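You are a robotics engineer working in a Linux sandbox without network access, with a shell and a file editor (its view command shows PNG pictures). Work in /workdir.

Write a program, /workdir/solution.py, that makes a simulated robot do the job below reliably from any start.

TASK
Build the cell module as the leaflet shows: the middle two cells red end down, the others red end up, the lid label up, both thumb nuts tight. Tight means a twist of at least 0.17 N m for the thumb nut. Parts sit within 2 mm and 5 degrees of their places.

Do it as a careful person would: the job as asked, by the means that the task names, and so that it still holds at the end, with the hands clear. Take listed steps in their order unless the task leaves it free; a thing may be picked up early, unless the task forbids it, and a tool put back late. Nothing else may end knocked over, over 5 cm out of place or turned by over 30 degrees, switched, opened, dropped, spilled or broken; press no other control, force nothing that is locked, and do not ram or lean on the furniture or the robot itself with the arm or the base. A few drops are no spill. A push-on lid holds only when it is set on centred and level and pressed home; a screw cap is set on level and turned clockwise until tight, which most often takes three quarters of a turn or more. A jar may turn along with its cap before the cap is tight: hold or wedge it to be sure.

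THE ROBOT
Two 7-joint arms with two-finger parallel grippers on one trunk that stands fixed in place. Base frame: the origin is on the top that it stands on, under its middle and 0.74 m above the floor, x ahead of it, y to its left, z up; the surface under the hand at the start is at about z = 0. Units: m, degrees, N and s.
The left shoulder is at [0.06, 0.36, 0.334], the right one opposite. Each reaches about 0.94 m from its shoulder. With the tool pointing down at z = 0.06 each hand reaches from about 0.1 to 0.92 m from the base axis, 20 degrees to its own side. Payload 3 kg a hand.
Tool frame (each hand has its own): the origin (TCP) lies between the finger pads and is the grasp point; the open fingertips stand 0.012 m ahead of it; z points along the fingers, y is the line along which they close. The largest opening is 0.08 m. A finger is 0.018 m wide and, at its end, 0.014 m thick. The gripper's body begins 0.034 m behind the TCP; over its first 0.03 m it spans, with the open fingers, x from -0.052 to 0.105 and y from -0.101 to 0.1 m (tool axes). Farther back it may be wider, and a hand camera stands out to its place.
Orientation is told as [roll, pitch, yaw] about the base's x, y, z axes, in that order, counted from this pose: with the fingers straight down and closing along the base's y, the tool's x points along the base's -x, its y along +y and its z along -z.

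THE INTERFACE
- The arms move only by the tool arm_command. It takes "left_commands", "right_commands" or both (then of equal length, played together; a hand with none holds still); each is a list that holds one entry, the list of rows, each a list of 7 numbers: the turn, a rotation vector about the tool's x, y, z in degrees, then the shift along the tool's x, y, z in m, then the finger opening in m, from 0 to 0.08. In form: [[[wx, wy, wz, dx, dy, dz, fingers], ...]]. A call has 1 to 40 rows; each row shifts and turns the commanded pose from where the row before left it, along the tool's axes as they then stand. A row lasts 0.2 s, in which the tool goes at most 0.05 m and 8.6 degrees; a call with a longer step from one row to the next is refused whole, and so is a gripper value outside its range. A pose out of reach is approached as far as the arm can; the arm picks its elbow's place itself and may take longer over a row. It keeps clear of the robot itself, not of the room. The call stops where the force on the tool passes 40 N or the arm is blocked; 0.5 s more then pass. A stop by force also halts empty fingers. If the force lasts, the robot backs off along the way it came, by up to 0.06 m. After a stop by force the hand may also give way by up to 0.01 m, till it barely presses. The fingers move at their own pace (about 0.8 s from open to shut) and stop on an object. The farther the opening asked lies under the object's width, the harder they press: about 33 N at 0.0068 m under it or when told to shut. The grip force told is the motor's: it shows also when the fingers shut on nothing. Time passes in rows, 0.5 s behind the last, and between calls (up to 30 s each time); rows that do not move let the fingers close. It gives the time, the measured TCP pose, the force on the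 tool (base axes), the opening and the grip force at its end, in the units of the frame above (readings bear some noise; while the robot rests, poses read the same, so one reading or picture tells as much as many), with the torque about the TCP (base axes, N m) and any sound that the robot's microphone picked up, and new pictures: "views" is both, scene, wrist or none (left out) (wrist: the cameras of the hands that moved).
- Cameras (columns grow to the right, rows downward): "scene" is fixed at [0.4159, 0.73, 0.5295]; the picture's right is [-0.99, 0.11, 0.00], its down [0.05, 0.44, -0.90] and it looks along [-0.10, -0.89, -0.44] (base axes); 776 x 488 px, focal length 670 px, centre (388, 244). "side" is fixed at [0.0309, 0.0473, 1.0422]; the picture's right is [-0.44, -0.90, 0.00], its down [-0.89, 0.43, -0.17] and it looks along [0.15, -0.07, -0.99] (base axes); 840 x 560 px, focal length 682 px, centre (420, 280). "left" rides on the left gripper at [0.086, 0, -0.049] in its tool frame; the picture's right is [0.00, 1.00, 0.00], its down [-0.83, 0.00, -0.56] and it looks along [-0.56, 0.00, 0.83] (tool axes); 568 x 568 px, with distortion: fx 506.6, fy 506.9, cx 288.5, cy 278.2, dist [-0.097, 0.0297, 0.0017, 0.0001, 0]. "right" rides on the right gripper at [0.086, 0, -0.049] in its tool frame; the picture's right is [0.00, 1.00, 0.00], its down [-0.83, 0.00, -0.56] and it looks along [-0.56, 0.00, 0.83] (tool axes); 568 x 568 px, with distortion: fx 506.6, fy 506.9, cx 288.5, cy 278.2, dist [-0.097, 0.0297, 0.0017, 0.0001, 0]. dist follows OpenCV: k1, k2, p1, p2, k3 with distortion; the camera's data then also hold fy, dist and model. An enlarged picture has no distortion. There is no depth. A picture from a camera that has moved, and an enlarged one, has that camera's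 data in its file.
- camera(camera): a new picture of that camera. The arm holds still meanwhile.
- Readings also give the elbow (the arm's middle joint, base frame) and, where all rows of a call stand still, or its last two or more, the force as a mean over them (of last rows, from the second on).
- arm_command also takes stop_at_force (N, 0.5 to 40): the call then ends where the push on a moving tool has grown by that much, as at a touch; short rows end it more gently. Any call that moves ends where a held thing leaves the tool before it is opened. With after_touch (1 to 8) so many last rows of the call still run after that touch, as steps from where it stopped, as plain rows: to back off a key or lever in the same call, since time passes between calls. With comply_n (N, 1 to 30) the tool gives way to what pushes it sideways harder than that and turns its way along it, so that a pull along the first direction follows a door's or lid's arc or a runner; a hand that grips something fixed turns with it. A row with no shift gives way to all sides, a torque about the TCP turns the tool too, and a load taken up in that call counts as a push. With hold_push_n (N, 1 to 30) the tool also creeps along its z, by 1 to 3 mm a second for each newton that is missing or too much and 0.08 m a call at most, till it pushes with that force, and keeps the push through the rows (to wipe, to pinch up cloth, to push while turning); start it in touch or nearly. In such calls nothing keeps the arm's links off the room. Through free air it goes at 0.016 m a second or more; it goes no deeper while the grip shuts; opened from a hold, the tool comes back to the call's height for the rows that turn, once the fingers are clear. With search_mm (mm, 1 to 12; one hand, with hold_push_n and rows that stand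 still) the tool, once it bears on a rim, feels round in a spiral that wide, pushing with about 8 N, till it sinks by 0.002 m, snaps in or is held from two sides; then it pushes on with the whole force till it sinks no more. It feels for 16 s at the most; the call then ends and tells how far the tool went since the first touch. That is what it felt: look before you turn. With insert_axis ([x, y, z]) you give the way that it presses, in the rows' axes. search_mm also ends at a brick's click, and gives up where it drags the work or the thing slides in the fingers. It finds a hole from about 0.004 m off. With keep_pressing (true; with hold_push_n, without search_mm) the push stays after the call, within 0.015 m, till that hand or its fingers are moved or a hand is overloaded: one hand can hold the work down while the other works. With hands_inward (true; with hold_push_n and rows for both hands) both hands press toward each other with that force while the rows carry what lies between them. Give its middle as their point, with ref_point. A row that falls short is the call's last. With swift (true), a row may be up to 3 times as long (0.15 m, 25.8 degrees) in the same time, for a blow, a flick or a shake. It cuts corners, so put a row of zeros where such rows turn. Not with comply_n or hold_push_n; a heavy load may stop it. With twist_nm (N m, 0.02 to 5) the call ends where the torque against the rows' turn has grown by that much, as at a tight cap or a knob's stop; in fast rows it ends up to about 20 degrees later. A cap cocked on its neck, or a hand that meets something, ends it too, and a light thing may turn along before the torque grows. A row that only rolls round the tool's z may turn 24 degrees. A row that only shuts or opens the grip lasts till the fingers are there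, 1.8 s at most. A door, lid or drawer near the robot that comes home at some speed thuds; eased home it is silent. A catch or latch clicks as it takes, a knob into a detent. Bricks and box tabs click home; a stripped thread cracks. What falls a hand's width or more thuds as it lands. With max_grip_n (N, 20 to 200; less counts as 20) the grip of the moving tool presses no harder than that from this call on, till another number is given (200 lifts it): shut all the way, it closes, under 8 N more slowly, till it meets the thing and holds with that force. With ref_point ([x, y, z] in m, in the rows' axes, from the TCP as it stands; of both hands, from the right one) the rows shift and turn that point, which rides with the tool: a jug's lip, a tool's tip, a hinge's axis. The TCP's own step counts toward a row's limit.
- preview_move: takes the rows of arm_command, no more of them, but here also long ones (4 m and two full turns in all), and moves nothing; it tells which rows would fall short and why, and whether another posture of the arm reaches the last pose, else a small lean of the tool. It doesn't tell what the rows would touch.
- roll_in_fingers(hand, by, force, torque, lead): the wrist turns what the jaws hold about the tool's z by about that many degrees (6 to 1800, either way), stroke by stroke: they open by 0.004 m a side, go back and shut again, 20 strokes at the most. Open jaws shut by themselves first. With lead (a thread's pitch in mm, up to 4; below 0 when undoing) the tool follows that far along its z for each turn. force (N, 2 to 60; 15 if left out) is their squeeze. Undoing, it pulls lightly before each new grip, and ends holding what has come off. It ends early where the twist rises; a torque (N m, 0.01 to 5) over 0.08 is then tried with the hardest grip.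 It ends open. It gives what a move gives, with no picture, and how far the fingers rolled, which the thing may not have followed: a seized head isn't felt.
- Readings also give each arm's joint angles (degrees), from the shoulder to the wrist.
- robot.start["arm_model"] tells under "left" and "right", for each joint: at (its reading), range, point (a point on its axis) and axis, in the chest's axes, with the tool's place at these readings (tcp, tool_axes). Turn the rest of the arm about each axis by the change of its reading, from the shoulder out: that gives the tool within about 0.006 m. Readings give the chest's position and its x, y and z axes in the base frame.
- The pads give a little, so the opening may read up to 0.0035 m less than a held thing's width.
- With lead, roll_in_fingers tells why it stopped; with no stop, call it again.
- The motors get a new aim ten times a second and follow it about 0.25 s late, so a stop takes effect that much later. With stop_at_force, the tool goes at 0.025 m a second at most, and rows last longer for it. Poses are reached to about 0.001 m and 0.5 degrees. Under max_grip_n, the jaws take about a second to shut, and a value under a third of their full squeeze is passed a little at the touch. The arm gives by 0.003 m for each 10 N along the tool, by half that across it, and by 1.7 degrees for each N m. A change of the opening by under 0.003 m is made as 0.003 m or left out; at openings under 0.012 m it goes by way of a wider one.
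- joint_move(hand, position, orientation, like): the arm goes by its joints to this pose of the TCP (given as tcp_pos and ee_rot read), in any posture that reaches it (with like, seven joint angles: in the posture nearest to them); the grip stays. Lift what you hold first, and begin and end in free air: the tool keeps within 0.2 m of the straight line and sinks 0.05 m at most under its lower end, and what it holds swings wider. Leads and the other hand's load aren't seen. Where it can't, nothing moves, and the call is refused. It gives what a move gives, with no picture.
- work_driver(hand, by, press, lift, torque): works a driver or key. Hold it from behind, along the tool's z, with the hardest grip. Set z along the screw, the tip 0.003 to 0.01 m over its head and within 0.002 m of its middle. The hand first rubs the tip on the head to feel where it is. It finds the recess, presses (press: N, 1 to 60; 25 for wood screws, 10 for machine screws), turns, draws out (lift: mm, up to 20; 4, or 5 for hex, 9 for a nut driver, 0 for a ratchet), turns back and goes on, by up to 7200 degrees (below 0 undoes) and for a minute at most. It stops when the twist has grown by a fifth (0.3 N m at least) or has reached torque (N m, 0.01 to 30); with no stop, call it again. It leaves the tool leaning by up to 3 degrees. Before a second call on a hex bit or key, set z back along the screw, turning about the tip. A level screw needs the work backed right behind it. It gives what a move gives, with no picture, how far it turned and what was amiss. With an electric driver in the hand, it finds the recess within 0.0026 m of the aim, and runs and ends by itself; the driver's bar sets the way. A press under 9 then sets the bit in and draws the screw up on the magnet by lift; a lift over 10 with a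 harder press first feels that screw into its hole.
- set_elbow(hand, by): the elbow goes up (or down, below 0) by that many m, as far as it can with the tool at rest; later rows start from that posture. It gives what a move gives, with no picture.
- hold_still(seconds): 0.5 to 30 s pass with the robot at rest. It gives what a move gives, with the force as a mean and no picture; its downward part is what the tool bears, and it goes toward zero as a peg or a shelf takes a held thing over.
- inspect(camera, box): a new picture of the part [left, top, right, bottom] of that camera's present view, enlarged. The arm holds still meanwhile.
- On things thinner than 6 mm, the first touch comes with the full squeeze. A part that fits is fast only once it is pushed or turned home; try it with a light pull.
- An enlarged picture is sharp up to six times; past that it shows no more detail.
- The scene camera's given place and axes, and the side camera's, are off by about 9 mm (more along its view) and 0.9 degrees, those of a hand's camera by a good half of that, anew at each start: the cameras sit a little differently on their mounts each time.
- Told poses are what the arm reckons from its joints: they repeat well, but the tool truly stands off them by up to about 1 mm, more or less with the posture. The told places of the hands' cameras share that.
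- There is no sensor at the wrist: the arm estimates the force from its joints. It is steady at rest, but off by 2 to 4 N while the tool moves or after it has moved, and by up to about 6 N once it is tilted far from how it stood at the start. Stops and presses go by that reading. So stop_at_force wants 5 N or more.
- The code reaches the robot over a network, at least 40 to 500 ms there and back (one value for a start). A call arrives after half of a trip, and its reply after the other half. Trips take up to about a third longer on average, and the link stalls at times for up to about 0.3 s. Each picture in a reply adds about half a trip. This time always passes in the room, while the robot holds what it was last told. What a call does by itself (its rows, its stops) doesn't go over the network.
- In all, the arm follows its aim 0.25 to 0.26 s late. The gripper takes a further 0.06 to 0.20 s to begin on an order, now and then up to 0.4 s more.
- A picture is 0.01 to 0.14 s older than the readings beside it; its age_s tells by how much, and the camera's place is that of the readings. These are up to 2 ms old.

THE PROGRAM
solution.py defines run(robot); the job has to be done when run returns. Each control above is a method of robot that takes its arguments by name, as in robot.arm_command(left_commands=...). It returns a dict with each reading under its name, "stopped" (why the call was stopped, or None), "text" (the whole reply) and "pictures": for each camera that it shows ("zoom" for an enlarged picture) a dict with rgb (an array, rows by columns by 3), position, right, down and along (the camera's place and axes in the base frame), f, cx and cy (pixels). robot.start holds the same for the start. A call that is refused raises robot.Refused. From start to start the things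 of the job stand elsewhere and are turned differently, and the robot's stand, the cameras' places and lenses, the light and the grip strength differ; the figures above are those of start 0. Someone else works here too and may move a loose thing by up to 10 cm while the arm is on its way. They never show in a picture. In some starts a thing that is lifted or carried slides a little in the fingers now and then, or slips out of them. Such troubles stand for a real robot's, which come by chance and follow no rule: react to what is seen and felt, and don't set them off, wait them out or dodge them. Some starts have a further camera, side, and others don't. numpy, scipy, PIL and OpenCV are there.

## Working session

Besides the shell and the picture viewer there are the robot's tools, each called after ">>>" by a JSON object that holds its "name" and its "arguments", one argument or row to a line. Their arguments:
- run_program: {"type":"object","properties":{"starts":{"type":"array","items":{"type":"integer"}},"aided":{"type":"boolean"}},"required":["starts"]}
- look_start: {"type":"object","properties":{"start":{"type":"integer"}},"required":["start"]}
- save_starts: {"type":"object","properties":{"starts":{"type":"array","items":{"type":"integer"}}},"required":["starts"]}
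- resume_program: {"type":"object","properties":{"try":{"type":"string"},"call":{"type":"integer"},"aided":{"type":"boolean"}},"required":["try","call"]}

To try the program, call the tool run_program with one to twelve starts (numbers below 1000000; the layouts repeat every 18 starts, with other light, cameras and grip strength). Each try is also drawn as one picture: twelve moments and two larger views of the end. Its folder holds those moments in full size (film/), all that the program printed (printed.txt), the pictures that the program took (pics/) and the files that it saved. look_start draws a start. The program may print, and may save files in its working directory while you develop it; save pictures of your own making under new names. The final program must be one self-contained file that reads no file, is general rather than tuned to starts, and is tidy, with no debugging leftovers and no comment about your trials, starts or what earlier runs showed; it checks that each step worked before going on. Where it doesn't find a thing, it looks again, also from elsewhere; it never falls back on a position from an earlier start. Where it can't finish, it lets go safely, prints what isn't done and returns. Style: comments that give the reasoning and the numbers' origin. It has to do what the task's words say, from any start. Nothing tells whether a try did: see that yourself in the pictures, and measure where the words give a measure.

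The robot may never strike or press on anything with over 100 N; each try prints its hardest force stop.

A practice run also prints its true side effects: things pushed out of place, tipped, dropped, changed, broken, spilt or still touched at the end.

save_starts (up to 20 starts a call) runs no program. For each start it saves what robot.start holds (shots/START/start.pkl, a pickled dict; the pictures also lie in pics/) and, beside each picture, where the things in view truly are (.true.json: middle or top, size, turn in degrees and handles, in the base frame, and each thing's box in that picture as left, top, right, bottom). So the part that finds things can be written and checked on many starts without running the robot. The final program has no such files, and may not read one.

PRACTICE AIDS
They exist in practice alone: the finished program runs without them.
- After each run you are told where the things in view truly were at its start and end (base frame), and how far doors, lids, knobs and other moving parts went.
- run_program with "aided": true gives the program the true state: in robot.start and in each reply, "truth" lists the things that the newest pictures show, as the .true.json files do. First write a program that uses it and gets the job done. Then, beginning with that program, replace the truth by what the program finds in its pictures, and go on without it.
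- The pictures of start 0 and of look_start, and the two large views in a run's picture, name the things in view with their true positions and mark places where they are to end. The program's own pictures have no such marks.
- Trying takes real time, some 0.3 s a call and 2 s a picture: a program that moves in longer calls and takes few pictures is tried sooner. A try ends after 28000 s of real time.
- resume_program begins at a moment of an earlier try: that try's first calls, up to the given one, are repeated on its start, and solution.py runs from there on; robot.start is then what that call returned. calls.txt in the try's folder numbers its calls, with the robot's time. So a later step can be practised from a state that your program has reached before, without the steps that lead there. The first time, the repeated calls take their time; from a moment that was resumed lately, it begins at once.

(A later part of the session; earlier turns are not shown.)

```bash
cd /workdir && ls && wc -l src/* && cat dev/build.sh && cat src/p0* src/p1*
```

```text
__pycache__
bak
dev
pics
runs
shots
solution.py
src
start0
tools_layout.py
v
    90 src/p0_head.py
   309 src/p1_arm.py
   221 src/p2_parts.py
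   227 src/p3_vision.py
   226 src/p4_scene.py
   102 src/p5_rig.py
   313 src/p6_plan.py
   624 src/p7_job.py
  2112 total
#!/bin/bash
cd /workdir; cat src/p*.py "$@" > solution.py; python3 -m py_compile solution.py && wc -l solution.py
"""Builds the cell module: six cells, the contact plate, the lid and two thumb nuts.

The hand cameras find the parts by colour and fit edge models of them; each camera's mount is
calibrated on the way. A sphere model of the arms picks grasps and paths that keep off the room.
Lengths are in m and angles in radians, unless a name or a comment says otherwise.
"""
import contextlib
import copy
import itertools
from dataclasses import dataclass, replace
from functools import cached_property

import cv2
import numpy as np
from scipy.ndimage import distance_transform_edt, map_coordinates
from scipy.spatial.distance import cdist
from scipy.spatial.transform import Rotation

HANDS = ("left", "right")
UP = np.array([0.0, 0.0, 1.0])
DEG = np.pi / 180


# ---------------------------------------------------------------- poses (4 x 4 matrices)

def turn(axis, angle):
    """Rotation matrices about the x, y or z axis (0, 1, 2), for one angle or an array of them."""
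    angle = np.asarray(angle, float)
    out = np.zeros(angle.shape + (3, 3))
    i, j = (axis + 1) % 3, (axis + 2) % 3
    out[..., axis, axis] = 1
    out[..., i, i] = out[..., j, j] = np.cos(angle)
    out[..., j, i] = np.sin(angle)
    out[..., i, j] = -np.sin(angle)
    return out


def pose(place=(0, 0, 0), axes=np.eye(3)):
    place, axes = np.asarray(place, float), np.asarray(axes, float)
    out = np.zeros(np.broadcast_shapes(place.shape[:-1], axes.shape[:-2]) + (4, 4))
    out[..., :3, :3], out[..., :3, 3], out[..., 3, 3] = axes, place, 1
    return out


def nudge(six):
    """The pose of a shift (first three numbers) and a rotation vector (last three)."""
    return pose(six[:3], Rotation.from_rotvec(six[3:]).as_matrix())


def apply(frame, points):
    return points @ np.swapaxes(frame[..., :3, :3], -1, -2) + frame[..., None, :3, 3]


def raised(frame, by):
    return pose(UP * by) @ frame


def unit(v):
    return v / np.maximum(np.linalg.norm(v, axis=-1, keepdims=True), 1e-12)


def apart(a, b):
    """Distance and angle between two poses."""
    return (np.linalg.norm(a[:3, 3] - b[:3, 3]),
            Rotation.from_matrix(a[:3, :3].T @ b[:3, :3]).magnitude())


def alike(a, b, distance, angle):
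    return np.less(apart(a, b), (distance, angle)).all()


def between(a, b, stride=0.02, swing=10 * DEG):
    """Evenly spaced poses from a to b."""
    distance, angle = apart(a, b)
    shares = np.linspace(0, 1, int(max(distance / stride, angle / swing)) + 2)[:, None]
    twist = Rotation.from_matrix(b[:3, :3] @ a[:3, :3].T).as_rotvec()
    return pose(a[:3, 3] + shares * (b - a)[:3, 3], Rotation.from_rotvec(shares * twist).as_matrix() @ a[:3, :3])


def heading(frame):
    return np.arctan2(frame[1, 0], frame[0, 0])


inv = np.linalg.inv
FINGERS_DOWN = np.diag([-1.0, 1.0, -1.0])


def tool_pose(place, yaw, lean=0.0):
    """Fingers down, closing level. A lean above 0 lifts the camera's side of the hand."""
    return pose(place, turn(2, yaw) @ turn(1, lean) @ FINGERS_DOWN)


# ---------------------------------------------------------------- the arms' kinematics and shape

# Modified Denavit-Hartenberg rows (a, d, alpha) that reproduce robot.start["arm_model"].
LINKS = [(0, 0.333, 0), (0, 0, -90), (0, 0.316, 90), (0.0825, 0, 90), (-0.0825, 0.384, -90),
         (0, 0, 90), (0.088, 0, 90)]
LINK_STEPS = [pose((a, 0, 0), turn(0, alpha * DEG)) @ pose((0, 0, d)) for a, d, alpha in LINKS]
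TOOL_STEP = pose((0, 0, 0.207), turn(2, 135 * DEG))
# The readings count some joints the other way round and two of them from another zero.
JOINT_SIGNS = {"left": np.array([-1, 1, -1, -1, -1, -1, -1]), "right": np.array([1, 1, 1, -1, 1, -1, 1])}
JOINT_ZEROS = np.array([0, 0, 0, 0, 0, 180, 45])


def beads(a, b, radius, count):
    """A row of spheres (x, y, z, radius) from a to b."""
    return [(*p, radius) for p in np.linspace(a, b, count)]


# Spheres round each link in its own frame, from the shoulder to the tool (which the seventh link
# rides with). The hand's follow the task's figures and the pictures of it.
LINK_SPHERES = [np.array(s, float) for s in (
    [(0, 0, -0.19, 0.062), (0, 0, -0.13, 0.062), (0, -0.04, -0.07, 0.06), (0, -0.07, 0, 0.06)],
    [(0, 0, 0.07, 0.06), (0, 0, 0, 0.06), (0, -0.07, 0.035, 0.06), (0, -0.13, 0, 0.06), (0, -0.18, 0, 0.06)],
    [(0, 0, -0.09, 0.06), (0.035, 0.03, -0.045, 0.06), (0.0825, 0.055, 0, 0.06)],
    [(0, 0, 0, 0.06), (0, 0, 0.055, 0.06), (-0.045, 0.04, 0.03, 0.06), (-0.0825, 0.1, 0, 0.06)],
    [(0, 0, -0.22, 0.06), (0, 0.035, -0.18, 0.055), (0, 0.07, -0.13, 0.043), (0, 0.085, -0.07, 0.043),
     (0, 0.08, 0, 0.055), (0, 0.03, 0, 0.052)],
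    [(0, 0, 0.005, 0.052), (0.045, 0.005, 0, 0.052), (0.088, 0.04, 0, 0.048), (0.088, -0.015, 0, 0.05)])]
HAND_SPHERES = np.array(
    [(0, 0, -0.135, 0.05), (-0.012, -0.07, -0.122, 0.028), (0.012, -0.07, -0.122, 0.028)]
    + beads((0, -0.084, -0.054), (0, 0.084, -0.054), 0.022, 9)
    + beads((0, -0.08, -0.08), (0, 0.08, -0.08), 0.027, 7)
    + beads((0, -0.075, -0.1), (0, 0.075, -0.1), 0.03, 5)
    + beads((-0.036, -0.025, -0.058), (-0.036, 0.025, -0.058), 0.02, 3)
    + beads((0.035, 0, -0.083), (0.07, 0, -0.064), 0.011, 3) + [(0.086, 0, -0.053, 0.024)])


def finger_spheres(opening):
    """Fingers 18 mm wide and 14 mm thick whose tips stand 12 mm ahead of the TCP."""
    out = []
    for side in (-1, 1):
        y = side * (opening / 2 + 0.007)
        for x in (-0.003, 0.003):
            out += beads((x, y, 0.005), (x, y, -0.006), 0.007, 2)
        out += beads((0, y + side * 0.006, -0.016), (0, y + side * 0.009, -0.03), 0.011, 2)
    return np.array(out)


class Arm:
    """Joint angles are kept in the links' own counting, in radians, one posture to a row."""

    def __init__(self, hand, start):
        model = start["arm_model"][hand]
        self.signs = JOINT_SIGNS[hand]
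        self.shoulder = np.add(start["chest position"], model["point"][0])
        self.foot = self.shoulder - UP * LINKS[0][1]
        # The left arm is the right one's mirror image; these axes are the links' sideways ones.
        self.mirror = np.ones((7, 3))
        if hand == "left":
            self.mirror[np.arange(7), [1, 2, 1, 2, 1, 2, 1]] = -1
        self.low, self.high = np.sort(self.joints(np.transpose(model["range"])), axis=0)

    def joints(self, reading):
        return (self.signs * np.asarray(reading) + JOINT_ZEROS) * DEG

    def reading(self, q):
        return (q / DEG - JOINT_ZEROS) * self.signs

    def frames(self, q):
        """The poses of the first six links and of the tool."""
        out, frame = [], pose(self.foot)
        for step, angle in zip(LINK_STEPS, np.moveaxis(q, -1, 0)):
            frame = frame @ step @ pose(axes=turn(2, angle))
            out.append(frame)
        return out[:6] + [frame @ TOOL_STEP]

    def spheres(self, q, at_tool):
        """Centres for each posture, radii, and the link that each sphere belongs to."""
        shapes = [shape * (*mirror, 1) for shape, mirror in zip(LINK_SPHERES + [HAND_SPHERES], self.mirror)]
        shapes[6] = np.vstack([shapes[6], at_tool])
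        centres = [apply(frame, shape[:, :3]) for frame, shape in zip(self.frames(q), shapes)]
        return (np.concatenate(centres, -2), np.concatenate([shape[:, 3] for shape in shapes]),
                np.repeat(np.arange(7), [len(shape) for shape in shapes]))

    def solve(self, tools, last):
        """All postures for tool poses and angles of the last joint: shape (..., 4, 7), NaN if none.

        With the last joint given, the wrist's centre is known. Its distance from the shoulder sets
        the elbow, the shoulder's direction sets joints 5 and 6, and what is left are Euler angles.
        """
        sixth = tools @ inv(TOOL_STEP) @ pose(axes=turn(2, -last)) @ inv(LINK_STEPS[6])
        axes = sixth[..., :3, :3]
        seen = np.einsum("...ji,...j->...i", axes, self.shoulder - sixth[..., :3, 3])
        side, upper, fore = LINKS[3][0], LINKS[2][1], LINKS[4][1]
        a, b = np.hypot(side, upper), np.hypot(side, fore)
        out = []
        with np.errstate(invalid="ignore"):
            inner = np.arccos((a * a + b * b - (seen ** 2).sum(-1)) / (2 * a * b))
            q4 = inner + np.arctan2(upper, side) + np.arctan2(fore, side) - 2 * np.pi
            across = side - side * np.cos(q4) - upper * np.sin(q4)
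            along = side * np.sin(q4) - upper * np.cos(q4) - fore
            bend = np.arcsin(seen[..., 2] / across)
        for q5 in (bend, np.pi - bend):
            q6 = np.arctan2(along, across * np.cos(q5)) - np.arctan2(seen[..., 1], seen[..., 0])
            third = axes
            for i, angle in ((5, q6), (4, q5), (3, q4)):
                third = third @ turn(2, -angle) @ LINK_STEPS[i][:3, :3].T
            for sign in (1, -1):
                out.append(np.stack([np.arctan2(sign * third[..., 1, 2], sign * third[..., 0, 2]),
                                     sign * np.arccos(np.clip(third[..., 2, 2], -1, 1)),
                                     np.arctan2(sign * third[..., 2, 1], -sign * third[..., 2, 0]),
                                     q4, q5, q6, last + 0 * q4], -1))
        middle = (self.low + self.high) / 2
        return (np.stack(out, -2) - middle + np.pi) % (2 * np.pi) - np.pi + middle

    def slack(self, q):
        """The angle to the nearest joint limit."""
        return np.nan_to_num(np.minimum(q - self.low, self.high - q).min(-1), nan=-1)

    def follow(self, q, tool):
        """The postures that the least joint motion leads to from q, for a tool pose close by."""
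        for _ in range(3):
            frames = np.stack(self.frames(q), 1)
            axes, now = frames[..., :3, 2], frames[:, -1]
            levers = now[:, None, :3, 3] - frames[..., :3, 3]
            slopes = np.concatenate([np.cross(axes, levers), axes], -1)
            twist = Rotation.from_matrix(tool[:3, :3] @ np.swapaxes(now[:, :3, :3], 1, 2)).as_rotvec()
            miss = np.hstack([tool[:3, 3] - now[:, :3, 3], twist])
            normal = np.swapaxes(slopes, 1, 2) @ slopes + 1e-5 * np.eye(6)
            q = q + (slopes @ np.linalg.solve(normal, miss[..., None]))[..., 0]
        return q


# ---------------------------------------------------------------- the room, and ways through it

@dataclass
class Solid:
    """A box with rounded-on padding; with no size along some axes it is a rod or a ball."""
    frame: np.ndarray
    half: np.ndarray
    pad: float = 0.0

    def __post_init__(self):
        self.into = inv(self.frame)

    def distance(self, points):
        out = np.abs(points @ self.into[:3, :3].T + self.into[:3, 3]) - self.half
        return np.sqrt((np.maximum(out, 0) ** 2).sum(-1)) - self.pad


def box(low, high, pad=0.0, frame=np.eye(4)):
    return Solid(frame @ pose(np.add(low, high) / 2), np.subtract(high, low) / 2, pad)


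def table(height=0.0):
    return box((-3, -3, -1), (3, 3, height))


def least_gap(solids, centres, radii):
    flat = centres.reshape(-1, 3)
    nearest = np.full(len(flat), 1.0)
    for solid in solids:
        nearest = np.minimum(nearest, solid.distance(flat))
    return (nearest.reshape(centres.shape[:-1]) - radii).min(-1)


# The trunk, measured in the pictures: its round foot, the bracket on it, the mast and the head.
TRUNK = [box((-0.02, -0.02, 0), (0.02, 0.02, 0.03), 0.025),
         box((-0.095, -0.03, 0.06), (0.075, 0.03, 0.095)),
         box((0, 0, 0), (0, 0, 0.8), 0.02, pose((0, 0, 0.09), turn(1, -12.3 * DEG))),
         box((-0.22, -0.09, 0.84), (-0.07, 0.09, 1.0))]
CLUTTER = 0.115      # all loose things lie lower: the posts, the tallest, reach 0.1025
# Kept free round the links and round the hand's body; then toward the robot's body and its other arm,
# where the arm's own control would halt or refuse a move.
ARM_PAD, HAND_PAD, SELF_PAD, OTHER_PAD = 0.02, 0.003, 0.008, 0.017
JOINT_SLACK = 3 * DEG
DICE = np.random.default_rng(0)


class Planner:
    """Finds postures and joint paths for one arm while the other one stands still."""

    def __init__(self, arm, other, other_q, furniture):
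        # Nothing is known of what is behind the robot, so the arms stay out of there.
        self.arm, self.furniture = arm, [*furniture, box((-3, -3, -1), (-0.3, 3, 3))]
        self.other = other.spheres(other_q, finger_spheres(0.08))[:2]
        self.body = TRUNK + [box((-0.04, 0, 0), (0, 0, 0.1), 0.096, pose(a.foot)) for a in (arm, other)]

    def room_gap(self, centres, radii, pads, solids):
        return np.minimum(least_gap(self.body, centres, radii) - SELF_PAD,
                          least_gap(self.furniture + solids, centres, radii + pads))

    def other_gap(self, centres, radii):
        nearest = (cdist(centres.reshape(-1, 3), self.other[0]) - self.other[1]).min(1)
        return (nearest.reshape(centres.shape[:-1]) - radii).min(-1) - OTHER_PAD

    def hand_gap(self, tools, at_tool, solids):
        """Room left round the hand alone, which needs no posture to be known."""
        shape = np.vstack([HAND_SPHERES * (*self.arm.mirror[6], 1), at_tool])
        pads = HAND_PAD * (np.arange(len(shape)) < len(HAND_SPHERES))
        centres = apply(tools, shape[:, :3])
        return np.minimum(self.room_gap(centres, shape[:, 3], pads, solids), self.other_gap(centres, shape[:, 3]))

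    def gap(self, q, at_tool, solids):
        """Room left round the links and the hand, for each posture; below 0 means too close."""
        centres, radii, link = self.arm.spheres(q, at_tool)
        pads = np.where(link < 6, ARM_PAD, HAND_PAD)
        pads[len(pads) - len(at_tool):] = 0
        moving = link >= 2
        # Links that are three joints apart can meet, and so can the hand and the forearm's thick end.
        thick = np.isin(np.arange(len(link)), np.flatnonzero(link == 4)[:3])
        i, j = np.nonzero((link[:, None] - link >= 3) | (link == 6)[:, None] & thick)
        to_self = np.linalg.norm(centres[:, i] - centres[:, j], axis=-1) - radii[i] - radii[j] - SELF_PAD
        return np.min([to_self.min(1), self.other_gap(centres, radii),
                       self.room_gap(centres[:, moving], radii[moving], pads[moving], solids)], 0)

    def posture(self, tools, at_tool, solids, near):
        """Cost and posture at the first pose from which the tool can go on through the others.

        The first pose is where a journey ends, so it has to clear all clutter. None if there is none.
        """
        arm = self.arm
        q = arm.solve(tools[0], np.arange(arm.low[6], arm.high[6], 3 * DEG)).reshape(-1, 7)
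        # From a wrist that is turned right over, the arm's own control may find no way back.
        q = q[(arm.slack(q) > JOINT_SLACK) & (np.abs(q[:, 4]) < 110 * DEG)]
        if not len(q):
            return None
        chain = [q]
        for tool in tools[1:]:
            chain.append(arm.follow(chain[-1], tool))
        chain = np.stack(chain, 1)
        slack = arm.slack(chain).min(1)
        # The arm is at ease with the elbow over the line from shoulder to wrist, far from its limits.
        cost = (0.5 * np.abs(q[:, 2]) + 0.5 * np.abs(q[:, 4]) + 0.15 * np.abs(q - near).sum(1)
                + np.maximum(0, 1 - slack / (25 * DEG)) * 1.5 + np.abs(np.diff(chain, axis=1)).max((1, 2), initial=0))
        reached = np.abs(arm.frames(chain[:, -1])[-1] - tools[-1]).max((1, 2)) < 1e-3
        order = [i for i in np.argsort(cost) if slack[i] > JOINT_SLACK and reached[i]]
        for batch in (order[:6], order[6::2]):
            if batch:
                gap = self.gap(chain[batch].reshape(-1, 7), at_tool, solids).reshape(len(batch), -1).min(1)
                aloft = self.gap(q[batch], at_tool, [table(CLUTTER)])
                total = np.where(np.minimum(gap, aloft) >= 0, cost[batch], np.inf)
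                if np.isfinite(total.min()):
                    return total.min(), q[batch[total.argmin()]]
        return None

    def route(self, start, goal, at_tool, plain=True):
        """Postures from start to goal that are joined by free straight joint moves, or None.

        Plain ways and wide berths are tried first. Near its ends a path may be as tight as the ends are.
        """
        ends = np.array([start, goal])
        for berth, search in ((0.025, False), (0.01, False), (0.02, True), (0, False), (0.008, True), (0, True)):
            solids = [table(CLUTTER - berth)]
            at_ends = self.gap(ends, at_tool, solids)

            def free_part(a, b):
                steps = np.linspace(a, b, int(np.abs(b - a).max() / (3 * DEG)) + 2)
                eased = (at_ends + 0.04 * np.abs(steps[:, None] - ends).max(2)).min(1)
                blocked = np.flatnonzero(self.gap(steps, at_tool, solids) < np.minimum(berth, eased) - 0.004)
                return (b, True) if not len(blocked) else (steps[max(0, blocked[0] - 3)], False)

            paths = [self.explore(start, goal, free_part)] if search else self.arches(start, goal) if plain else []
            for path in paths:
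                if path and (search or all(free_part(a, b)[1] for a, b in zip(path, path[1:]))):
                    return path
        return None

    def arches(self, start, goal):
        """The plain ways: straight on, over a raised midpoint, or up, across and down."""
        yield [start, goal]
        vias = np.array([start, (start + goal) / 2, goal])
        for _ in range(5):
            vias = np.vstack([self.arm.follow(q[None], raised(self.arm.frames(q)[-1], 0.04)) for q in vias])
            for chosen in ([1], [0], [2], [0, 2]):
                if self.arm.slack(vias[chosen]).min() > JOINT_SLACK:
                    yield [start, *vias[chosen], goal]

    def explore(self, start, goal, free_part):
        """Two random trees grow toward each other; the path found is then pulled taut."""

        def grow(tree, toward):
            branch = min(tree, key=lambda b: np.abs(b[-1] - toward).sum())
            end, arrived = free_part(branch[-1], toward)
            tree.append(branch + [end])
            return tree[-1], arrived

        trees, found = ([[start]], [[goal]]), []
        for i in range(250):
            sample = np.clip(start + DICE.random() * (goal - start) + DICE.normal(0, 0.2 + i / 200, 7),
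                             self.arm.low + JOINT_SLACK, self.arm.high - JOINT_SLACK)
            one = grow(trees[i % 2], sample)[0]
            two, arrived = grow(trees[1 - i % 2], one[-1])
            if arrived:
                found = one + two[-2::-1] if i % 2 == 0 else two + one[-2::-1]
                break
        path = found[:1]
        while len(found) > 1:
            ahead = next(k for k in range(len(found) - 1, 0, -1) if k == 1 or free_part(found[0], found[k])[1])
            found = found[ahead:]
            path.append(found[0])
        for share, k in itertools.product((0.5, 0.5, 0.25, 0.25, 0.12), range(1, len(path) - 1)):
            for joints in (slice(0, 2), slice(2, 4), slice(4, 7)):
                nearer = path[k].copy()
                nearer[joints] += share * ((path[k - 1] + path[k + 1]) / 2 - path[k])[joints]
                if free_part(path[k - 1], nearer)[1] and free_part(nearer, path[k + 1])[1]:
                    path[k] = nearer
        return path
```

```bash
cd /workdir && cat src/p2* src/p3*
```

```text
# ---------------------------------------------------------------- the parts' shapes

WOOD, GREEN, RED, ORANGE, BRASS, GREY, ANY = range(7)      # grey takes in black, white and steel
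MM = 0.001
FLIP = turn(0, np.pi)


class Kind:
    """A part's shape in its own frame. The builders take mm, as measured in calibrated close-ups.

    width: what the fingers close on.
    bodies: boxes and upright cylinders, as centre, half sizes, whether round, and colour.
    edges: points on its edges, as place, tangent, outward way, and how squarely that must face the eye.
    rods: upright cylinders whose outlines make further edges, as x, y, radius, low and high.
    """

    def __init__(self, name, colour=ANY, width=0.0, is_round=False):
        self.name, self.colour, self.width, self.is_round = name, colour, width * MM, is_round
        self.bodies, self.edges, self.rods = np.zeros((0, 8)), np.zeros((0, 11)), []
        self.held = self

    def in_fingers(self):
        """A copy to draw the edges on that count while it is held. A round outline mirrors what is near,
        and so misleads as to the distance."""
        self.held = copy.copy(self)
        self.held.edges, self.held.rods = np.zeros((0, 11)), []
        return self.held

    def add(self, bodies):
        self.bodies = np.vstack([self.bodies, bodies])
        centres, halves = self.bodies[:, :3], self.bodies[:, 3:6]
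        self.corners = np.array(list(itertools.product(*zip((centres - halves).min(0), (centres + halves).max(0)))))
        self.radius = np.linalg.norm(self.corners, axis=1).max()

    def body(self, x, y, length, width, low, high, colour, is_round=False):
        sizes = np.array([x, y, (low + high) / 2, length / 2, width / 2, (high - low) / 2]) * MM
        self.add([[*sizes, is_round, colour]])

    def barrel(self, x, y, radius, low, high, colour):
        self.body(x, y, 2 * radius, 2 * radius, low, high, colour, True)

    def line(self, a, b):
        a, b = np.array([a, b], float) * MM
        count = int(np.linalg.norm(b - a) / 0.005) + 2
        points = np.linspace(a, b, 2 * count + 1)[1::2]
        self.edges = np.vstack([self.edges, np.c_[points, np.tile([*unit(b - a), 0, 0, 0, -1, 1], (count, 1))]])

    def rectangle(self, x, length, width, *heights):
        corners = np.array([(1, 1), (-1, 1), (-1, -1), (1, -1)]) * (length / 2, width / 2) + (x, 0)
        for a, b in zip(corners, np.roll(corners, 1, 0)):
            for z in heights:
                self.line((*a, z), (*b, z))
            if np.ptp(heights) > 20:
                self.line((*a, min(heights)), (*a, max(heights)))

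    def ring(self, x, y, radius, z, facing=(-1, 1)):
        count = 12 if radius < 6 else 24
        axes = turn(2, np.arange(count) * 2 * np.pi / count)
        points = ((x, y, z) + radius * axes[..., 0]) * MM
        self.edges = np.vstack([self.edges, np.c_[points, axes[..., 1], axes[..., 0], np.tile(facing, (count, 1))]])

    def rod(self, x, y, radius, low, high):
        self.rods.append(np.array([x, y, radius, low, high]) * MM)

    def carrying(self, other, seat):
        """This shape with another one on it. A slab hides most of it, and so lends it edges and colour."""
        both = copy.copy(self)
        both.held = both
        both.add(np.c_[apply(seat, other.bodies[:, :3]), other.bodies[:, 3:]])
        if not other.is_round:
            both.edges = np.vstack([self.edges, np.c_[apply(seat, other.edges[:, :3]), other.edges[:, 3:]]])
            both.colour, both.width = other.colour, other.width
        return both


POST_X = (-49, 49)
POCKETS = [(x, y) for x in (0, -25, 25) for y in (-12.5, 12.5)]      # the middle two come first
HOLES = [(x, y) for x in (-50, 0, 50) for y in (-25, 25)]            # of the block that cells come in


def make_case():
    kind = Kind("case", GREY, 10.8)
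    kind.body(0, 0, 116, 54, 0, 43.5, GREY)
    kind.rectangle(0, 116, 54, 0, 43.5)
    for x, y in POCKETS:
        # Of a pocket's bevelled mouth, the outer edge shows on the near side and the inner on the far.
        kind.ring(x, y, 11.55, 43.5, (0.3, 1))
        kind.ring(x, y, 10.7, 42.5, (-1, -0.2))
    for x in POST_X:
        kind.barrel(x, 0, 5.4, 43.5, 73.5, GREY)
        kind.barrel(x, 0, 3, 73.5, 102.5, GREY)
        kind.rod(x, 0, 5.4, 46, 72)
        kind.rod(x, 0, 3, 79, 100)
        kind.ring(x, 0, 2, 102.5)
    return kind


def make_slab(name, colour, height, marks):
    kind = Kind(name, colour, 54)
    kind.body(0, 0, 116, 54, 0, height, colour)
    kind.rectangle(0, 116, 54, 0, height)
    for x in POST_X:
        kind.ring(x, 0, 3.5, height)
    for x, length, width in marks:
        kind.body(x, 0, length, width, height - 1, height + 0.1, GREY)
        kind.rectangle(x, length, width, height)
    return kind


def make_cell():
    """Its origin is its middle and z points to the red end."""
    kind = Kind("cell", GREEN, 21, True)
    kind.barrel(0, 0, 10.5, -33.8, 27, GREEN)
    kind.barrel(0, 0, 10.5, 27, 33.8, RED)
    kind.barrel(0, 0, 4, 33, 35, ANY)
    kind.barrel(0, 0, 8.5, -35, -33, GREY)
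    kind.rod(0, 0, 10.5, -31, 31)
    kind.ring(0, 0, 4, 35)
    kind.ring(0, 0, 8.5, -35)
    kind.ring(0, 0, 10.5, 27, (0.2, 1))
    for z in (-33.5, 33.5):
        kind.ring(0, 0, 10.5, z, (-1, 0))
    held = kind.in_fingers()
    for radius, z in ((10.5, -33.6), (10.5, 27), (10.5, 33.5), (8.5, -35), (4, 35)):
        held.ring(0, 0, radius, z, (0 if radius > 10 else -1, 1))
    return kind


def make_nut():
    kind = Kind("nut", BRASS, 24.4, True)
    kind.barrel(0, 0, 12.2, 2.7, 13, BRASS)
    kind.barrel(0, 0, 3.8, 0, 13.1, ANY)
    kind.ring(0, 0, 3.8, 13)
    kind.ring(0, 0, 12.2, 12.3)
    kind.ring(0, 0, 11.7, 2.9, (0.2, 1))
    held = kind.in_fingers()
    held.ring(0, 0, 3.8, 13)
    held.ring(0, 0, 11.6, 13)
    held.ring(0, 0, 11.6, 3.5, (0.2, 1))
    return kind


def make_block():
    kind = Kind("block", WOOD)
    kind.body(0, 0, 150, 96, 0, 24, WOOD)
    kind.rectangle(0, 150, 96, 0, 24)
    for x, y in HOLES:
        kind.ring(x, y, 12.5, 24)
    return kind


def make_fingers(opening):
    kind = Kind("fingers")
    for side in (-1, 1):
        kind.body(0, side * (opening / MM / 2 + 15), 20, 30, -34, 12.5, ANY)
    return kind


CASE, CELL, NUT, BLOCK = make_case(), make_cell(), make_nut(), make_block()
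PLATE = make_slab("plate", ORANGE, 8, [(x, 16, 44) for x in (-25, 0, 25)])
LID = make_slab("lid", GREY, 12, [(0, 66, 40)])
SLABS = (PLATE, LID)


@dataclass(eq=False)
class Thing:
    kind: Kind
    frame: np.ndarray
    error: float = 1.0       # how far off its place may be
    trust: float = 0.0       # grows with each picture that bears it out

    @property
    def place(self):
        return self.frame[:3, 3]

    def at(self, frame):
        return Thing(self.kind, frame)

    def seen_from(self, tool):
        return self.at(inv(tool) @ self.frame)

    def distance(self, points):
        """From points to its surface, less a margin for how well its place is known."""
        out = np.linalg.norm(points - self.place, axis=1) - self.kind.radius
        near, bodies = out < 0.09, self.kind.bodies[:, None]
        own = np.abs((points[near] - self.place) @ self.frame[:3, :3] - bodies[..., :3])
        own[..., :2] = np.where(bodies[..., 6:7] > 0, np.hypot(own[..., :1], own[..., 1:2]) * (1, 0), own[..., :2])
        out[near] = np.linalg.norm(np.maximum(own - bodies[..., 3:6], 0), axis=2).min(0)
        return out - min(self.error, 0.008) / 2

    def cast(self, eye, rays, grow=0.0):
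        """How far each ray goes till it meets this thing (inf if it never does), and the colour there."""
        bodies, axes = self.kind.bodies, self.frame[:3, :3]
        start = (eye - self.place) @ axes - bodies[:, None, :3]
        ways, half = rays @ axes + 1e-9, bodies[:, None, 3:6] + grow
        a, b = (-half - start) / ways, (half - start) / ways
        near, far = np.minimum(a, b).max(-1), np.maximum(a, b).min(-1)
        level = (ways[:, :2] ** 2).sum(-1)
        middle = -(start[..., :2] * ways[:, :2]).sum(-1) / level
        span = np.sqrt(np.maximum(0, middle ** 2 - ((start[..., :2] ** 2).sum(-1) - half[..., 0] ** 2) / level))
        span = np.where(bodies[:, 6:7] > 0, span, np.inf)
        near, far = np.maximum(near, middle - span), np.minimum(far, middle + span)
        near[(near >= far) | (far < 0)] = np.inf
        return near.min(0), bodies[near.argmin(0), 7].astype(int)

    def outline(self, eye):
        """Points on the edges that face the eye, and their tangents, in the thing's own frame."""
        eye, edges = (eye - self.place) @ self.frame[:3, :3], self.kind.edges
        facing = (unit(eye - edges[:, :3]) * edges[:, 6:9]).sum(1)
        out = [edges[(facing >= edges[:, 9]) & (facing <= edges[:, 10]), :6]]
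        for x, y, radius, low, high in self.kind.rods:
            way = eye[:2] - (x, y)
            if np.hypot(*way) > 2.5 * radius:
                for side in (-1, 1):
                    angle = np.arctan2(way[1], way[0]) + side * np.arccos(radius / np.hypot(*way))
                    foot = (x + radius * np.cos(angle), y + radius * np.sin(angle))
                    out.append([(*foot, z, *UP) for z in np.arange(low, high + 1e-6, 0.003)])
        out = np.vstack(out)
        return out[:, :3], out[:, 3:]


# ---------------------------------------------------------------- pictures

# Where a hand's camera should sit in the tool frame; the true mount is fitted as a correction to it.
MOUNT = pose((0.086, 0, -0.0488), Rotation.from_euler("xyz", [-34.2, 0, 90], degrees=True).as_matrix())
MOUNT_SPREAD = np.array([0.005] * 3 + [0.7 * DEG] * 3)


class Lens:
    """What is learnt about one hand's camera: its mount and the colour that it gives the table."""

    def __init__(self, picture):
        self.fix, self.wood = np.zeros(6), None
        self.matrix = np.array([[picture["f"], 0, picture["cx"]], [0, picture["fy"], picture["cy"]], [0, 0, 1]])
        self.dist = np.array(picture["dist"], float)
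        self.size = np.array(picture["rgb"].shape[1::-1])

    def balance(self, views):
        """Takes the table's colour from views that show mostly table: the commonest warm tone."""
        tones = np.log(np.vstack([view.smooth[::6, ::6].reshape(-1, 3) for view in views]) + 4)
        tones = tones[(tones[:, 0] - tones[:, 2] > 0.25) & (tones[:, 1] > 4)]
        for _ in range(3):
            self.wood = np.median(tones, 0)
            tones = tones[np.ptp(tones - self.wood, axis=1) < 0.12]


class View:
    def __init__(self, picture, tool, opening, lens):
        self.lens, self.rgb = lens, picture["rgb"]
        # The picture's axes are told more finely than the tool's.
        axes = Rotation.from_matrix(np.stack([picture[k] for k in ("right", "down", "along")], 1)).as_matrix()
        self.tool = pose(tool[:3, 3], axes @ MOUNT[:3, :3].T)
        self.fingers = Thing(make_fingers(opening), self.tool)
        self.smooth = cv2.GaussianBlur(self.rgb.astype(np.float32), (0, 0), 0.8)
        self.aim()

    @cached_property
    def colours(self):
        """Each pixel's colour class. Hues are log ratios against the table's, so light and cast drop out.

        The borders run midway between the clouds that the parts' pixels make in that plane, where
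        plain grey lies at (-0.18, 0.28) and the table, lit or in shadow, at (0, 0).
        """
        tones = np.log(self.smooth + 4) - self.lens.wood
        red, blue, light = tones[..., 0] - tones[..., 1], tones[..., 2] - tones[..., 1], tones[..., :2].mean(2)
        aside, cool = red + 0.65 * blue, blue - red
        rules = {ANY: self.smooth[..., :2].min(2) > 245,      # glare on metal
                 RED: aside > 0.35,
                 GREEN: (aside < -0.22) & (red < -0.28),
                 ORANGE: (red > 0.18 - 0.18 * blue) & (blue < -0.1),
                 BRASS: (blue < -0.3 - 1.5 * red) & (blue < -0.1),
                 GREY: (cool > 0.16) | (cool > -0.15) & (light < -1.25)}
        # In the darkest places the hue is mere grain.
        return np.where(light < -2.1, GREY, np.select(list(rules.values()), list(rules), WOOD)).astype(np.uint8)

    def aim(self):
        self.camera = self.tool @ MOUNT @ nudge(self.lens.fix)
        self.eye = self.camera[:3, 3]

    def project(self, points, camera=None):
        camera = self.camera if camera is None else camera
        seen = (points - camera[:3, 3]) @ camera[:3, :3]
        x, y = np.moveaxis(np.clip(seen[..., :2] / np.maximum(seen[..., 2:], 1e-3), -1, 1), -1, 0)
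        k1, k2, p1, p2, k3 = self.lens.dist
        r = x * x + y * y
        gain = 1 + r * (k1 + r * (k2 + r * k3))
        bent = np.stack([x * gain + 2 * p1 * x * y + p2 * (r + 2 * x * x),
                         y * gain + p1 * (r + 2 * y * y) + 2 * p2 * x * y], -1)
        return bent * np.diag(self.lens.matrix)[:2] + self.lens.matrix[:2, 2]

    def shows(self, pixels, border=0):
        return ((pixels >= border) & (pixels <= self.lens.size - 1 - border)).all(-1)

    def rays(self, pixels):
        flat = cv2.undistortPoints(np.reshape(pixels, (-1, 1, 2)).astype(float), self.lens.matrix, self.lens.dist)
        return unit(np.c_[flat[:, 0], np.ones(len(flat))]) @ self.camera[:3, :3].T

    def scale(self, point):
        """Pixels to the metre at a point."""
        return self.lens.matrix[0, 0] / max(0.02, (point - self.eye) @ self.camera[:3, 2])

    def ground(self, pixels, height):
        """Where the rays through these pixels come down to a height."""
        rays = self.rays(pixels)
        return self.eye + rays * ((height - self.eye[2]) / np.minimum(rays[..., 2:], -0.05))

    def depth(self, rays, things, grow=0.0):
        """How far each ray goes till it meets a finger or one of the things."""
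        out = np.full(len(rays), np.inf)
        for thing in [self.fingers, *things]:
            way, reach = thing.place - self.eye, thing.kind.radius + grow
            near = way @ way - (rays @ way) ** 2 < reach ** 2
            if near.any():
                out[near] = np.minimum(out[near], thing.cast(self.eye, rays[near], grow)[0])
        return out

    def find_edges(self, thing, others, reach):
        """Looks within reach pixels across each visible edge of a thing for the sharpest change of colour.

        Gives the edge points in the thing's frame, their normals in the picture, the pixels found,
        and how many points were looked for.
        """
        own, tangents = thing.outline(self.eye)
        points = apply(thing.frame, own)
        pixels, ways = self.project(points), points - self.eye
        along = unit(self.project(apply(thing.frame, own + 1e-4 * tangents)) - pixels)
        # A bevel's inner edge lies up to 2.5 mm deep in its body, which has no bevels.
        front = np.minimum(thing.cast(self.eye, unit(ways))[0] + 0.0025, self.depth(unit(ways), others, 0.001) + 0.001)
        keep = self.shows(pixels, reach + 3) & (front > np.linalg.norm(ways, axis=1))
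        own, pixels, along = own[keep], pixels[keep], along[keep]
        normals = along[:, ::-1] * (1, -1)
        # Two edges that run side by side within 3 pixels blur into one.
        gaps = pixels[:, None] - pixels
        twins = ((np.abs(along @ along.T) > 0.95) & (np.abs((gaps * normals).sum(-1)) < 3)
                 & (np.abs((gaps * along).sum(-1)) < 8) & (np.abs(own[:, None, 2] - own[:, 2]) > 0.004)
                 & (np.abs(tangents[keep, 2]) < 0.5)).any(1)
        own, pixels, along, normals = own[~twins], pixels[~twins], along[~twins], normals[~twins]
        if not len(own):
            return own, normals, pixels, 0
        steps = np.arange(-reach - 1, reach + 1.01, 0.5)
        profile = 0
        for aside in (-1.5, 0, 1.5):
            at = ((pixels + aside * along)[:, None] + steps[:, None] * normals[:, None]).astype(np.float32)
            profile = profile + cv2.remap(self.smooth, at[..., 0], at[..., 1], cv2.INTER_LINEAR) / 3
        # The grain grows with the root of the brightness, so slopes are measured against that.
        slope = np.linalg.norm(profile[:, 2:] - profile[:, :-2], axis=2) / np.sqrt(profile[:, 1:-1].mean(2) + 10)
        best = (slope[:, 1:-1] * np.exp(-0.5 * (steps[2:-2] / reach) ** 2)).argmax(1)
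        a, b, c = (slope[np.arange(len(best)), best + k] for k in range(3))
        found = (b >= a) & (b >= c) & (b > 0.5)
        offset = steps[best + 2] + 0.25 * (a - c) / np.minimum(a - 2 * b + c, -1e-6)
        return own[found], normals[found], (pixels + offset[:, None] * normals)[found], len(own)

    def match(self, thing, others, reach=0.0):
        """Slides a thing level by up to reach, to where the colours in and round its outline agree best."""
        corners = self.project(apply(thing.frame, thing.kind.corners))
        step = max(1, int(np.sqrt(np.ptp(corners, axis=0).prod()) / 26))
        low, high = corners.min(0).astype(int) - 2 * step, corners.max(0).astype(int) + 3 * step
        grid = np.stack(np.meshgrid(*map(np.arange, low, high, (step, step))), -1)
        pixels = grid.reshape(-1, 2)
        rays = self.rays(pixels)
        depth, colour = thing.cast(self.eye, rays)
        inside = np.isfinite(depth)
        around = cv2.dilate(inside.reshape(grid.shape[:2]).astype(np.uint8), np.ones((5, 5))).ravel() > 0
        if is_upright_cell(thing):      # its foot may be hidden in the block
            inside &= self.eye[2] + np.where(inside, depth, 0) * rays[:, 2] > 0.026
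        alike = [other for other in others if other.kind.colour == thing.kind.colour]
        free = (self.shows(pixels) & np.isinf(self.depth(rays, alike, 0.002))
                & ~(self.depth(rays, [other for other in others if other not in alike]) < depth))
        seen, around = inside & free, around & np.isinf(depth) & self.shows(pixels)
        around &= np.isinf(self.depth(rays, [other for other in others if other.kind is not BLOCK], 0.002))
        if seen.sum() < 15:
            return Match(thing, 0, 0, 0)
        span = np.unique(np.round(np.linspace(-1, 1, 15) * reach * self.scale(thing.place)).astype(int))
        shifts = np.stack(np.meshgrid(span, span), -1).reshape(-1, 1, 2)

        def colours_at(chosen):
            u, v = np.clip(pixels[chosen] + shifts, 0, self.lens.size - 1).T
            return self.colours[v, u]

        # Small patches, such as a cell's end, count for more than their area.
        patches = [seen & (colour == c) for c in range(ANY)]
        shares = [np.isin(colours_at(patch), (c, ANY) if c in (BRASS, GREY) else c).sum(0) / max(1, patch.sum())
                  for c, patch in enumerate(patches)]
        agree = np.average(shares, 0, [np.sqrt(patch.sum()) + 1e-9 for patch in patches])
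        outside = colours_at(around)
        score = agree * (1 - (outside == thing.kind.colour).sum(0) / max(20, around.sum()))
        best = (score - 1e-4 * np.abs(shifts).sum((1, 2))).argmax()
        middle = apply(thing.frame, thing.kind.corners).mean(0)
        before, after = self.ground(self.project(middle) + np.array([(0, 0), shifts[best, 0]]), middle[2])
        return Match(thing.at(pose(after - before) @ thing.frame), score[best], seen.sum() / inside.sum(),
                     (outside[:, best] == WOOD).sum() / max(1, around.sum()))


@dataclass
class Match:
    thing: Thing
    score: float             # how well the colours agree, 0 to 1
    seen: float              # the share of the thing that is in sight
    on_table: float          # the share of its surroundings that looks like table
    support: float = 0.0     # the share of its edges that were found


def is_upright_cell(thing):
    return thing.kind is CELL and abs(thing.frame[2, 2]) > 0.9


def spins_freely(thing):
    return thing.kind.is_round and abs(thing.frame[2, 2]) > 0.9


def refine(views, thing, others, spread, reaches=(5, 3, 2), about=None, sightings=None):
    """Fits a thing's pose to its edges. Gives the thing so placed and the share of its edges that fit.

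    spread tells how far it is likely to be off, as shifts along the axes of the frame about, and turns
    round them. Given where it seems to be in each view (sightings), the camera's mount is fitted too.
    """
    lens, calibrate = views[0].lens, sightings is not None
    spread = np.r_[spread, MOUNT_SPREAD if calibrate else []]
    x = np.r_[np.zeros(6), lens.fix if calibrate else []]
    about = pose(thing.place) if about is None else about

    def placed(x):
        return about @ nudge(x[:6]) @ inv(about) @ thing.frame

    def misses(x):
        frame, mount = placed(x), MOUNT @ nudge(x[6:] if calibrate else lens.fix)
        return np.concatenate([((view.project(apply(frame, own), view.tool @ mount) - pixels) * normals).sum(1)
                               for view, (own, normals, pixels, _) in zip(views, edges)])

    for reach in reaches:
        guesses, sightings = sightings or [thing.at(placed(x))] * len(views), None
        edges = [view.find_edges(guess, others, reach) for view, guess in zip(views, guesses)]
        miss = misses(x)
        slopes = np.stack([(misses(x + step) - miss) / 1e-6 for step in 1e-6 * np.eye(len(x))], 1)
        change = np.zeros(len(x))
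        for scale in (np.inf, reach / 2, reach / 3, reach / 4, reach / 4):
            weights = 1 / (1 + ((miss + slopes @ change) / scale) ** 2)
            normal = slopes.T * weights @ slopes + np.diag(spread ** -2.0)
            change = -np.linalg.solve(normal, slopes.T @ (weights * miss) + x / spread ** 2)
        x = x + change
        if calibrate:
            lens.fix = x[6:]
            for view in views:
                view.aim()
    support = (np.abs(misses(x)) < 1).sum() / max(10, sum(count for *_, count in edges))
    return thing.at(placed(x)), support
```

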